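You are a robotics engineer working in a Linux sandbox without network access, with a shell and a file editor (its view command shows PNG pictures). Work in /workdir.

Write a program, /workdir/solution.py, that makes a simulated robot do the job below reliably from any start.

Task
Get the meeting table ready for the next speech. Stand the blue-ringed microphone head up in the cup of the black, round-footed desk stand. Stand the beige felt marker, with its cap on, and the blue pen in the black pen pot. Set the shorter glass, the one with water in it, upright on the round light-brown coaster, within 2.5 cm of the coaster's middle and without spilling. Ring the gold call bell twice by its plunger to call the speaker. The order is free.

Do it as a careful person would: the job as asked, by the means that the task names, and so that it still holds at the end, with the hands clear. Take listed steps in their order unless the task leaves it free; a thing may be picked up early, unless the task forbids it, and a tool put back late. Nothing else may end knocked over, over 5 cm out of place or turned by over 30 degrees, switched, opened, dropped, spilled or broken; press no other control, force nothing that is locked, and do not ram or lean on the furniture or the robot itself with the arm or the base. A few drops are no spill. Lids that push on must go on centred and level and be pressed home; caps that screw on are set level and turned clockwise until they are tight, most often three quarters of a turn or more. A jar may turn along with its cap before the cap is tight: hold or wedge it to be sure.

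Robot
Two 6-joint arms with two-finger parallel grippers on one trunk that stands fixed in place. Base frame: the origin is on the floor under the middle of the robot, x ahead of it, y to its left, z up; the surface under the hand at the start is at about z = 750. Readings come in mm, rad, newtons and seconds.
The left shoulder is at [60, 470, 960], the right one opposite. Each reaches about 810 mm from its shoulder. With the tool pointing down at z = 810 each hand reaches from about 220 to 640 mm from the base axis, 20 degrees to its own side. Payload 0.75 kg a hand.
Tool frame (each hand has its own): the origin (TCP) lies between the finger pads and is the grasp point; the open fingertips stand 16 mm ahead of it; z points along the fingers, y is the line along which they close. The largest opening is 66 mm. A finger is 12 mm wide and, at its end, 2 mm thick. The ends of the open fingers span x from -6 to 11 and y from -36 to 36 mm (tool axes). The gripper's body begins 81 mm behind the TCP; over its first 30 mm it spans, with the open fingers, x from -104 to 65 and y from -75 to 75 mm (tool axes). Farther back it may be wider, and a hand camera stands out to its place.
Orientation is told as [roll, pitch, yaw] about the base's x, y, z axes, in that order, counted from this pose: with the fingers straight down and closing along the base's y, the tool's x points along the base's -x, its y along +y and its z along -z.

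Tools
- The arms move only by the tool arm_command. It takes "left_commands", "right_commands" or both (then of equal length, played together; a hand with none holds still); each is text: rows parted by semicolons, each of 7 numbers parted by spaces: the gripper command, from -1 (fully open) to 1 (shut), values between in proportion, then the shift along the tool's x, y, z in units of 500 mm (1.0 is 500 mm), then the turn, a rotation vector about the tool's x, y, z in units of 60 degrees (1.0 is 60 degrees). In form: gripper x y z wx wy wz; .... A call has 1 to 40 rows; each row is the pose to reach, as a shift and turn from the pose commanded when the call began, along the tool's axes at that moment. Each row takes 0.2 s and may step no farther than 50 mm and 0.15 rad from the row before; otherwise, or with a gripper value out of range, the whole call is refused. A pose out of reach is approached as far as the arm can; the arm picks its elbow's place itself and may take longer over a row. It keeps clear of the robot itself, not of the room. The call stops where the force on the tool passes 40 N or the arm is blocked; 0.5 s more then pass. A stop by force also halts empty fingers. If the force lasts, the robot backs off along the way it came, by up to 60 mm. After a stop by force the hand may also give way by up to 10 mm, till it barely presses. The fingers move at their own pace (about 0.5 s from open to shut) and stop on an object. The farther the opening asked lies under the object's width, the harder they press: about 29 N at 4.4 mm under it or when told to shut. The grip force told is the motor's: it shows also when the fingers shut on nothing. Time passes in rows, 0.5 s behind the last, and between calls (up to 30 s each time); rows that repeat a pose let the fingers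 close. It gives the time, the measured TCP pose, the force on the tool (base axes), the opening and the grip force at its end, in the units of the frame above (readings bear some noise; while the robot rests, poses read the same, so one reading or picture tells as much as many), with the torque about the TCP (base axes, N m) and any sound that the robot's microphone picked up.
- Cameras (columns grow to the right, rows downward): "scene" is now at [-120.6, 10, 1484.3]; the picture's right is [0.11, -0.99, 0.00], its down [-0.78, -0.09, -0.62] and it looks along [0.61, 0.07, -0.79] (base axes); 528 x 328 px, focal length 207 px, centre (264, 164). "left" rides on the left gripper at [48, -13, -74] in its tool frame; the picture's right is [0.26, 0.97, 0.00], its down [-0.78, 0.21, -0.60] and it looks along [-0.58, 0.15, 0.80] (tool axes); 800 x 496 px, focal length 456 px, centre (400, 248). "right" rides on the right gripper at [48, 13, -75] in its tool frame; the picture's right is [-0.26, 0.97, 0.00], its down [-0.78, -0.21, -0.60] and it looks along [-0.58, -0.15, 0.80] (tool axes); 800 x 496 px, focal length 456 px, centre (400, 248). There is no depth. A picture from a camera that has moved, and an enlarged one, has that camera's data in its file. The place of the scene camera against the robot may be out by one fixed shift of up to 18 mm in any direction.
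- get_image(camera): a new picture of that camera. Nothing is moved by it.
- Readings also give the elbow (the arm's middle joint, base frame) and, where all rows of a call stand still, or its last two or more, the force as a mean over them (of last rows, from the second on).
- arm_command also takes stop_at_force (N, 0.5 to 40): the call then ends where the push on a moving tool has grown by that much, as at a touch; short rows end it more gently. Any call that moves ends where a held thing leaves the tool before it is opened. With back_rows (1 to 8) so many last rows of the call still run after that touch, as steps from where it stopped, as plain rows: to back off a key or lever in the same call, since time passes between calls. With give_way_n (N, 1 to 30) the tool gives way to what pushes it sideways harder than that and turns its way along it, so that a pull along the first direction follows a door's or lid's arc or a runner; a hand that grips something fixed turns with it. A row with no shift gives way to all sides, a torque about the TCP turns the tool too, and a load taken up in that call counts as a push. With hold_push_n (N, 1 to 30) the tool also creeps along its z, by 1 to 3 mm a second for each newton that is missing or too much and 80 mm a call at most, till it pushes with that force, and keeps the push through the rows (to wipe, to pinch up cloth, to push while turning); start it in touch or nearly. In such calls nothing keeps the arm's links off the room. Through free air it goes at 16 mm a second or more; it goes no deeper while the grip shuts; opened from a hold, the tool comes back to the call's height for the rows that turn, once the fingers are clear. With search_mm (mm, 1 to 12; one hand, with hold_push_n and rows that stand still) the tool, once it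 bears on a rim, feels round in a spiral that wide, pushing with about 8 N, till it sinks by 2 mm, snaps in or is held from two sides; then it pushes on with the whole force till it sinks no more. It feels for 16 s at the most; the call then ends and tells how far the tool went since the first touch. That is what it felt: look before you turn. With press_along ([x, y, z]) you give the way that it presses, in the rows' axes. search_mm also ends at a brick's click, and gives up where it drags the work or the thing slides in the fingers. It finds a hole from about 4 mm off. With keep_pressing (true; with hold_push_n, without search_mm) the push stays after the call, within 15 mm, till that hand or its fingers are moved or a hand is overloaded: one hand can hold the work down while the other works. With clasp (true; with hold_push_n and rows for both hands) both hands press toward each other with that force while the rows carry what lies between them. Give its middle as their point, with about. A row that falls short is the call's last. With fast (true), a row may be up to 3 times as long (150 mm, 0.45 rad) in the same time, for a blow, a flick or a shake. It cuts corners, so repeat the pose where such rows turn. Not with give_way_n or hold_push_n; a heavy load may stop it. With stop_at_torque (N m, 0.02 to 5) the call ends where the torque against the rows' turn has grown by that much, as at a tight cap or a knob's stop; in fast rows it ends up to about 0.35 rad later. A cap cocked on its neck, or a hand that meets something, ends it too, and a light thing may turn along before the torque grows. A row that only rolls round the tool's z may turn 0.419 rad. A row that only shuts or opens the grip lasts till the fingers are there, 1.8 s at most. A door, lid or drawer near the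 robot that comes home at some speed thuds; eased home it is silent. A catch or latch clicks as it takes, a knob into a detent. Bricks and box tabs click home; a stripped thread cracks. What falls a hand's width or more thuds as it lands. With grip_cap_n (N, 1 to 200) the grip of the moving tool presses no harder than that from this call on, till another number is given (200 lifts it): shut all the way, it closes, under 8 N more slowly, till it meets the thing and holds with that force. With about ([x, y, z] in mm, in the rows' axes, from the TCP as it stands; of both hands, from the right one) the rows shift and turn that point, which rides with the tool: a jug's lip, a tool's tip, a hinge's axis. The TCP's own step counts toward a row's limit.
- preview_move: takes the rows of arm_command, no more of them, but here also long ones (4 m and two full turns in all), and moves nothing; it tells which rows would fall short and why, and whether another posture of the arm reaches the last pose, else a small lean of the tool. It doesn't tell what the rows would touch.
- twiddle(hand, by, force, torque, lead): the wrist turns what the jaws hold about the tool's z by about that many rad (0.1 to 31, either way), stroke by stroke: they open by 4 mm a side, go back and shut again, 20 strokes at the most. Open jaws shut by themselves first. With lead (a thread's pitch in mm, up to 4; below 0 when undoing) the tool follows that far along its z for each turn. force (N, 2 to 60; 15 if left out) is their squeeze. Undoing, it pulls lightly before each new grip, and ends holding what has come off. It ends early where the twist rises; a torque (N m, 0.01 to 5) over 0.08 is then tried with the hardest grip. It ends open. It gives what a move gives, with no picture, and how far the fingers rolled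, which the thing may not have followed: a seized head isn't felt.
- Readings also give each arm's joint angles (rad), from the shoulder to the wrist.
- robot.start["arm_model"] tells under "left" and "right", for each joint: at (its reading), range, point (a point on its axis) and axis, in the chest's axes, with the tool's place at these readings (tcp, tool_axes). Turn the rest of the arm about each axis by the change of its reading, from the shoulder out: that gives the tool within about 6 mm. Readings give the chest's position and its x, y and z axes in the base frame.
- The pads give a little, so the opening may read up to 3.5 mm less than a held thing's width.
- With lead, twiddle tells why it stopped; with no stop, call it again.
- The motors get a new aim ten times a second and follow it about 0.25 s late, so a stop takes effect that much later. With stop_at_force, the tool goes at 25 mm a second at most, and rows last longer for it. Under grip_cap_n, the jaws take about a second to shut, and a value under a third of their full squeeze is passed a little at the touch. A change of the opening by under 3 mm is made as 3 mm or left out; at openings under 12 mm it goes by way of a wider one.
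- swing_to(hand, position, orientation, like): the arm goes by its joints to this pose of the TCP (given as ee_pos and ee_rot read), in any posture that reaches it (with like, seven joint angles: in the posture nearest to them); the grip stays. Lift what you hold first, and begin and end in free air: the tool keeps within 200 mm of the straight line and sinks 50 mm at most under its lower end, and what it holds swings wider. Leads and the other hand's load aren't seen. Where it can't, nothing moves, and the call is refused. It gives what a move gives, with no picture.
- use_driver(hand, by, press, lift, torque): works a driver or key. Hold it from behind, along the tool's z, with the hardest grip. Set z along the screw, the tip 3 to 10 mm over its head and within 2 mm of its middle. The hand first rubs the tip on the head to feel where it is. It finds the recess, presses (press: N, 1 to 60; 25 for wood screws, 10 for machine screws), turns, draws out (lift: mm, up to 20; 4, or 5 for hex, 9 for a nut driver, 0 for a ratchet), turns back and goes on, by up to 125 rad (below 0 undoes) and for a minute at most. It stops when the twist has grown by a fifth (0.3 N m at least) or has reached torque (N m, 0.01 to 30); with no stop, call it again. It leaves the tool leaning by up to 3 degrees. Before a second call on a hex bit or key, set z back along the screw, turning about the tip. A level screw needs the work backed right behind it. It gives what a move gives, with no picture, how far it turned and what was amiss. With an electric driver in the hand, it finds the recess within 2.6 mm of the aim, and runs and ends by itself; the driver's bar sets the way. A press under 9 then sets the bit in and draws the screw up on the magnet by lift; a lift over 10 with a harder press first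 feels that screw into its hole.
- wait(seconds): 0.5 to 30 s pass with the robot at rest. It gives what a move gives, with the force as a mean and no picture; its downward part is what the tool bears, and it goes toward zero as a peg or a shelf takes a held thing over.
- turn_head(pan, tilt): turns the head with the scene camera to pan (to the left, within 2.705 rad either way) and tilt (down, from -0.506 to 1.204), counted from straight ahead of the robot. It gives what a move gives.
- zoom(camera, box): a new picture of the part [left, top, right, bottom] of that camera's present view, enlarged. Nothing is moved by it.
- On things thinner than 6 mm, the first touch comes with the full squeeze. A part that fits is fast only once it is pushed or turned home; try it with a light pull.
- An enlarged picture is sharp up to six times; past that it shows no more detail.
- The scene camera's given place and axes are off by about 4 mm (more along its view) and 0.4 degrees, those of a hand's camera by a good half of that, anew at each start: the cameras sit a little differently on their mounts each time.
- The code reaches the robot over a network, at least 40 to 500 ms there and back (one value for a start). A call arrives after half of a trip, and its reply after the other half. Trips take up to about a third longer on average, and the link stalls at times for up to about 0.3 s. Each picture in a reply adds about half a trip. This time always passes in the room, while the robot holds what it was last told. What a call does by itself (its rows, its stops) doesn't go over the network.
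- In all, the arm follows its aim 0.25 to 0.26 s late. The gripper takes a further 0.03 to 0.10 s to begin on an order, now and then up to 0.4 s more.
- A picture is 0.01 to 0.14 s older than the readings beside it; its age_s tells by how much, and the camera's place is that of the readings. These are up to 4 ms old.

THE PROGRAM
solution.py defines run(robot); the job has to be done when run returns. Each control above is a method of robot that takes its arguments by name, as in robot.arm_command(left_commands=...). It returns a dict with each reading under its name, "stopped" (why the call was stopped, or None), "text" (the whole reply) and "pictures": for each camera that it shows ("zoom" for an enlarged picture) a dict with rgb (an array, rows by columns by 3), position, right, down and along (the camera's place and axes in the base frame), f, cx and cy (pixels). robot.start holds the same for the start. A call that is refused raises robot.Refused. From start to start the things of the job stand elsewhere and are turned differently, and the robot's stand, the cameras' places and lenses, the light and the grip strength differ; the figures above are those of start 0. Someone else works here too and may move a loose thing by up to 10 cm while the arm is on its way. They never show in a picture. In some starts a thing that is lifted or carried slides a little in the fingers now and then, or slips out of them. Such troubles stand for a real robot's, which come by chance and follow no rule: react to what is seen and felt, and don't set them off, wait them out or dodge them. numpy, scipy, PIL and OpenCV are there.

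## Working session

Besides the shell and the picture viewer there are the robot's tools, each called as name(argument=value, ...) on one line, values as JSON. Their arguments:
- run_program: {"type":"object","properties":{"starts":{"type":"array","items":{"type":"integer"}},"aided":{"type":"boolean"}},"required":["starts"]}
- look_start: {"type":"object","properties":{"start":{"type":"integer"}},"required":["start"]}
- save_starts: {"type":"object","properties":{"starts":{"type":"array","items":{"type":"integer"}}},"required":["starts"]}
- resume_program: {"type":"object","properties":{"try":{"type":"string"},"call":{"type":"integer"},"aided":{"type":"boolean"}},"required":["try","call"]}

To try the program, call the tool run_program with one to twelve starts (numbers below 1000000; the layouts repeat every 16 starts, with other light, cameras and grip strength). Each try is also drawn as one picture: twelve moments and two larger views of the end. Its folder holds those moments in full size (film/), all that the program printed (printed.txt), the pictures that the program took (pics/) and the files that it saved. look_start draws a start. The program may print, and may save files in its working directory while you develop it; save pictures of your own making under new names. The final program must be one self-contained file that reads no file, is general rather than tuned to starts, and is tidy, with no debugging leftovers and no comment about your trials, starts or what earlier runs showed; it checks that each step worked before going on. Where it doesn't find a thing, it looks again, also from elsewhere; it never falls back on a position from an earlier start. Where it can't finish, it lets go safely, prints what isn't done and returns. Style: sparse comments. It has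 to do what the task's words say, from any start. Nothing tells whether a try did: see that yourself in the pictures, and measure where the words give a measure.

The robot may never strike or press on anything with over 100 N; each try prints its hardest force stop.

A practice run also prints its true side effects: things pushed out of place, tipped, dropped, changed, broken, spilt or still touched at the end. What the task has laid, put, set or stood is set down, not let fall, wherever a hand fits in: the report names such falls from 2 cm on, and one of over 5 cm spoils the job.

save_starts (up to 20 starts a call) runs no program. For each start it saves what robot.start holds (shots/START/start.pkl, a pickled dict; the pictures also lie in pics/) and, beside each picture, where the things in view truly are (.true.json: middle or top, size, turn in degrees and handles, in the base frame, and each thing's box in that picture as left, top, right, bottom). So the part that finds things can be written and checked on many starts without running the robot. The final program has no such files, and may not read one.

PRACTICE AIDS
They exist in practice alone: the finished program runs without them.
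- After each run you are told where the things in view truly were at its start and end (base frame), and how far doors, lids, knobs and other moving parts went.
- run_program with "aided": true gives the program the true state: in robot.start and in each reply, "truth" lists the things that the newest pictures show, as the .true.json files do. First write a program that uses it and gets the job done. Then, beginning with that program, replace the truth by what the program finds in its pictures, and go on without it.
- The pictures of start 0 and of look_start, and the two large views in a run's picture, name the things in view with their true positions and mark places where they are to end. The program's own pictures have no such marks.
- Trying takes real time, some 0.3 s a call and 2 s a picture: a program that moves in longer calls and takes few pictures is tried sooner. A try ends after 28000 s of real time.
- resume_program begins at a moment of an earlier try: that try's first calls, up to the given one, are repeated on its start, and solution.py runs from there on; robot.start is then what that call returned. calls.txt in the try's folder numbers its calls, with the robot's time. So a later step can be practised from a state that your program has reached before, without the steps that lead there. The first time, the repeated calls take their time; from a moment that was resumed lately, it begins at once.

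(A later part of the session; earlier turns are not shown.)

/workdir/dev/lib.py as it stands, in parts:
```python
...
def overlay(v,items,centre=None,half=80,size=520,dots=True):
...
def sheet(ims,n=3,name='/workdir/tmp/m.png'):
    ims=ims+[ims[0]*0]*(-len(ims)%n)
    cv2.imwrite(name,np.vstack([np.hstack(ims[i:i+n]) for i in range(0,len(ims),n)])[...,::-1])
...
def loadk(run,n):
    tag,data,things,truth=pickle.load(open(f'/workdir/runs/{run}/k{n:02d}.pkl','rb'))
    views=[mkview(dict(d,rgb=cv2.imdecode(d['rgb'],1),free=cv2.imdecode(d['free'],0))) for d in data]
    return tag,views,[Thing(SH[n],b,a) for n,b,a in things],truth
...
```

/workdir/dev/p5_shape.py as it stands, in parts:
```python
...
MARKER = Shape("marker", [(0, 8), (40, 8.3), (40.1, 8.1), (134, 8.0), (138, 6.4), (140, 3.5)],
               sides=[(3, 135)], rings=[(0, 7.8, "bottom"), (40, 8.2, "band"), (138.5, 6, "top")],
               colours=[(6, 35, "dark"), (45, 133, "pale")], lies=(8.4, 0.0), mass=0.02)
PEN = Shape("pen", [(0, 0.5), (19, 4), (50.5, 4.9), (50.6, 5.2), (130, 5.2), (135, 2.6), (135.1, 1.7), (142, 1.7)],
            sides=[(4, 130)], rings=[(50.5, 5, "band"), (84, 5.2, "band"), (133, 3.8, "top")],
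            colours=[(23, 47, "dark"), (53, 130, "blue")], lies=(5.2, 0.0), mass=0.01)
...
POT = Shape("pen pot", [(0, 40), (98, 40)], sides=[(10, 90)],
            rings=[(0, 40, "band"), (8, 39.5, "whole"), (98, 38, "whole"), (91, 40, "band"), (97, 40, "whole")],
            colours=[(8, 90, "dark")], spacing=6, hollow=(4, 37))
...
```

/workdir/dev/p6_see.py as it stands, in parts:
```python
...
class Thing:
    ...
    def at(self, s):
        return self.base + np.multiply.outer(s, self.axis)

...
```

View /workdir/tmp/m.png

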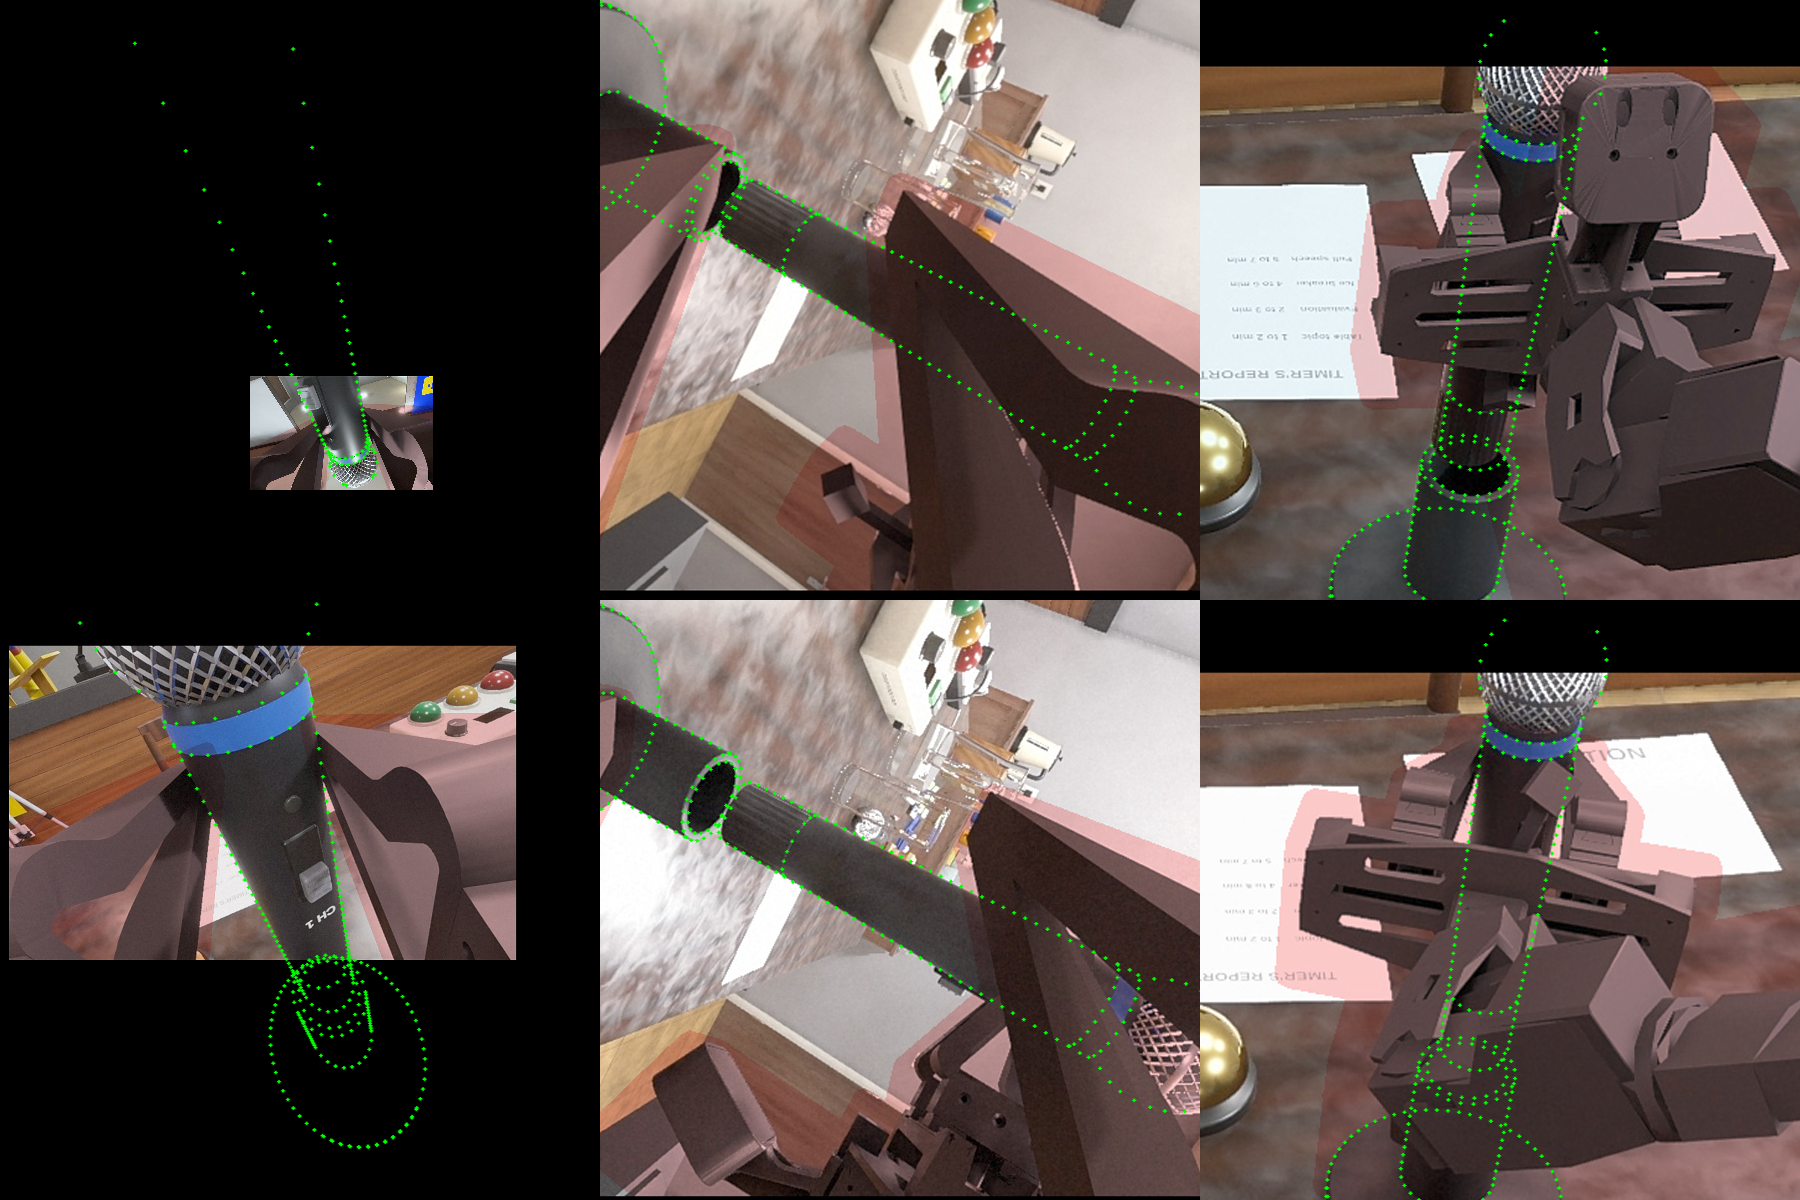

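```bash
cd /workdir; grep -E -A7 'plan pen' runs/012_start2/out.txt | grep -v -E 'kept|locate' | cut -c1-150; grep -E 'plan|SETBACK|route' runs/012_start0/out.txt runs/012_start7/out.txt | cut -c16-170; grep -E 'locate marker' runs/012_start2/out.txt | cut -c1-200 | sed -n '1,8p'
```

```text
 517 c185  252s plan pen right 6.94 [ 43.  51.  68. -24.  42. 146.] [ 0.4 -0.  -0.9]
 539 c190  267s confirm pen [-0.2  0.1  0. ] 0.34 1.4 (array([-0.2,  0.1,  0. ]), 0.34)
 548 c193  272s confirm pen [0.2 0.2 0. ] 0.29 1.15 (array([0.6, 0.2, 0. ]), 0.29)
 556 c196  280s at grip [ 0.4 -0.6 -1.1]
 558 c197  281s gripped 0.0 [-0.1 -0.8  0.3]
 559 c198  283s SETBACK the pen is not in the right hand
--
 588 c211  291s plan pen right 6.96 [ 38.  56.  56.  -6.  52. 129.] [ 0.2  0.1 -1. ]
 609 c216  306s confirm pen [-0.1  0.5  0. ] 0.37 1.4 (array([-0.2,  0.5,  0. ]), 0.37)
 619 c219  311s confirm pen [0.3 0.2 0. ] 0.34 1.41 (array([ 1.3, -0.1,  0. ]), 0.34)
 630 c222  318s at grip [-0.4 -0.1 -1.2]
 633 c223  320s gripped 7.6 [ 0.1 -0.4  0.3]
 639 c224  323s     STOPPED arm_command stopped in row 11 (right hand): the held thing left the tool; the commanded pose is now the measured one
--
2039 c601  842s plan pen right 6.1 [ 35.  52.  65.   5.  41. -58.] [ 0.2  0.2 -0.9]
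2062 c606  857s confirm pen [-0.5 -0.2  0. ] 0.4 1.52 (array([-0.5, -0.3,  0. ]), 0.4)
2072 c609  863s confirm pen [ 0.2 -0.3  0. ] 0.36 1.89 (array([ 0.4, -0.4,  0. ]), 0.36)
2104 c619  883s at grip [-0.9  0.7  0.9]
2106 c620  884s gripped 0.0 [ 2.1 -0.1  3.6]
2109 c621  886s SETBACK the pen is not in the right hand
--
2137 c633  893s plan pen right 6.59 [ 35.  54.  61.   5.  43. -58.] [ 0.2  0.2 -0.9]
2160 c638  908s confirm pen [-0.6 -0.3  0. ] 0.43 1.49 (array([-0.9, -0.8,  0. ]), 0.44)
2170 c641  913s confirm pen [-6.1  2.9  0. ] 0.14 1.69 (array([-2.2, 52. ,  0. ]), 0.41)
2170 c641  913s SETBACK the pen is not where it was
--
3174 c906 1287s plan pen right 4.87 [ 38.  58.  53.   8.  43. -56.] [ 0.2  0.3 -0.9]
3194 c912 1302s confirm pen [-0.1  0.   0. ] 0.42 1.47 (array([-0.1, -0. ,  0. ]), 0.42)
3210 c917 1311s confirm pen [0.5 0.  0. ] 0.39 1.89 (array([0.5, 0.1, 0. ]), 0.39)
3220 c920 1318s at grip [ 0.5  0.2 -0.3]
3222 c921 1320s gripped 7.4 [-0.   0.3 -0.7]
3233 c923 1325s     STOPPED arm_command stopped in row 7 (right hand): the held thing left the tool; the commanded pose is now the measured one
--
3264 c938 1334s plan pen right 5.62 [ 38.  54.  65.   6.  27. -66.] [ 0.4  0.4 -0.9]
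3289 c944 1349s confirm pen [ 1.1 -0.7  0. ] 0.37 1.43 (array([ 1.7, -0.7,  0. ]), 0.37)
3299 c947 1354s confirm pen [1.  0.6 0. ] 0.34 1.47 (array([1.3, 0.7, 0. ]), 0.34)
3308 c950 1361s at grip [0.8 1.  0.7]
3310 c951 1362s gripped 0.0 [-0. -0.  0.]
3311 c952 1364s SETBACK the pen is not in the right hand
/out.txt: 130 c63    62s plan bell right 1.39 [  37.   55.   58.  -35.   29. -131.] [ 0.7  0.2 -0.7]
/out.txt: 218 c92   107s plan marker left 1.45 [ 45.  36. 102. -48.  32.  96.] [ 0.5  0.1 -0.9]
/out.txt: 283 c107  149s route 18 1.33 [ 56.  35.  86. -69.  46. -77.] [537.3  72.5 869.9] [ 0.8 -0.  -0.6]
/out.txt: 407 c140  193s plan water glass left 0.85 [51. 47. 79. 70. 37. 80.] [-0.1 -0.8 -0.6]
/out.txt: 472 c157  234s route 45 0.8 [ 25.  27. 107.  68.  53.  59.] [388.1 104.5 820. ] [-0.1 -0.8 -0.6]
/out.txt: 563 c185  270s plan pen right 2.23 [ 56.  42.  97. -66.  38. 113.] [ 0.6 -0.  -0.8]
/out.txt: 623 c199  309s route 273 2.16 [ 59.  37.  81. -68.  26. -96.] [495.5  55.5 873.2] [ 0.7  0.4 -0.6]
/out.txt: 733 c235  356s SETBACK the marker cannot be reached
/out.txt: 760 c244  356s plan microphone right 0.38 [  37.   27.  113.   -3.   38. -147.] [ 0.1  0.  -1. ]
/out.txt: 824 c261  409s route 16 0.3 [ 54.  38. 104.  77. -80. 144.] [ 546.5 -225.7  925.5] [ 0.9 -0.3 -0. ]
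/out.txt: 121 c63    58s plan bell right 0.81 [ 24.  50.  65.  31.  29. -41.] [ 0.5  0.5 -0.8]
/out.txt: 203 c92   101s plan marker left 1.67 [  48.   42.   89.  -32.   41. -100.] [ 0.4  0.1 -0.9]
/out.txt: 265 c106  138s route 135 1.82 [  20.   45.   79.   85.   62. -120.] [528.   41.6 870.6] [-0.  -0.9 -0.4]
/out.txt: 393 c143  186s plan water glass right 0.85 [  24.   31.  112.   62.   61. -137.] [-0.4  0.7 -0.6]
/out.txt: 446 c158  220s route 45 0.8 [  33.   42.   78.   58.   68. -113.] [382.9 -21.8 823.6] [-0.4  0.7 -0.6]
/out.txt: 520 c182  249s plan pen right 2.7 [  42.   44.   80.   -2.   51. -126.] [ 0.1 -0.  -1. ]
/out.txt: 577 c198  290s route 331 1.77 [ 29.  47.  99. -45. -66.  26.] [524.3 -17.8 872. ] [ 0.3  0.9 -0. ]
/out.txt: 688 c235  337s plan microphone right 0.4 [ 29.  23. 120.   1.  32.  23.] [ 0.1  0.  -1. ]
/out.txt: 745 c251  373s route 0 0.3 [ 39.  24. 134.  43. -74. -14.] [ 545.5 -286.3  929.8] [ 1.  0. -0.]
 120 c63    58s locate marker [(array([433.3, 179.8, 758.4]), 0.55)]
 201 c91    99s locate marker [(array([433.3, 179.9, 758.4]), 0.55), (array([433.3, 179.8, 758.4]), 0.55)]
 379 c143  186s locate marker [(array([434.6,  86.3, 758.4]), 0.32), (array([447.8,  83.5, 756.8]), 0.42)]
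 516 c185  252s locate marker [(array([434.1,  85.9, 758.4]), 0.31), (array([437.3,  85.6, 756.8]), 0.41)]
 586 c211  291s locate marker [(array([434. ,  85.9, 758.4]), 0.31), (array([437.4,  85.5, 756.8]), 0.41)]
 668 c238  332s locate marker [(array([433.9,  85.9, 758.4]), 0.31), (array([446.9,  83.3, 756.8]), 0.41)]
 875 c296  421s locate marker [(array([433.8,  86. , 758.4]), 0.3), (array([436.9,  85.6, 756.8]), 0.4)]
 988 c328  462s locate marker [(array([433.7,  86. , 758.4]), 0.3), (array([436.9,  85.6, 756.8]), 0.4)]
```

```bash
cd /workdir; python -c "
exec(open('dev/lib.py').read())
ims=[]
for run in ('012_start0','012_start2','012_start7','012_start13'):
    n=len(glob.glob(f'runs/{run}/k*.pkl'))
    tag,views,things,T=loadk(run,n)
    pot=[t for t in things if t.shape is POT][0]
    for d in (False,True):
        ims.append(overlay(views[0],[(t.shape,t.base,t.axis) for t in things if t.shape in (PEN,MARKER)],half=100,size=400,centre=pot.at(70),dots=d))
sheet(ims,4)"
```

```text
(no output)
```

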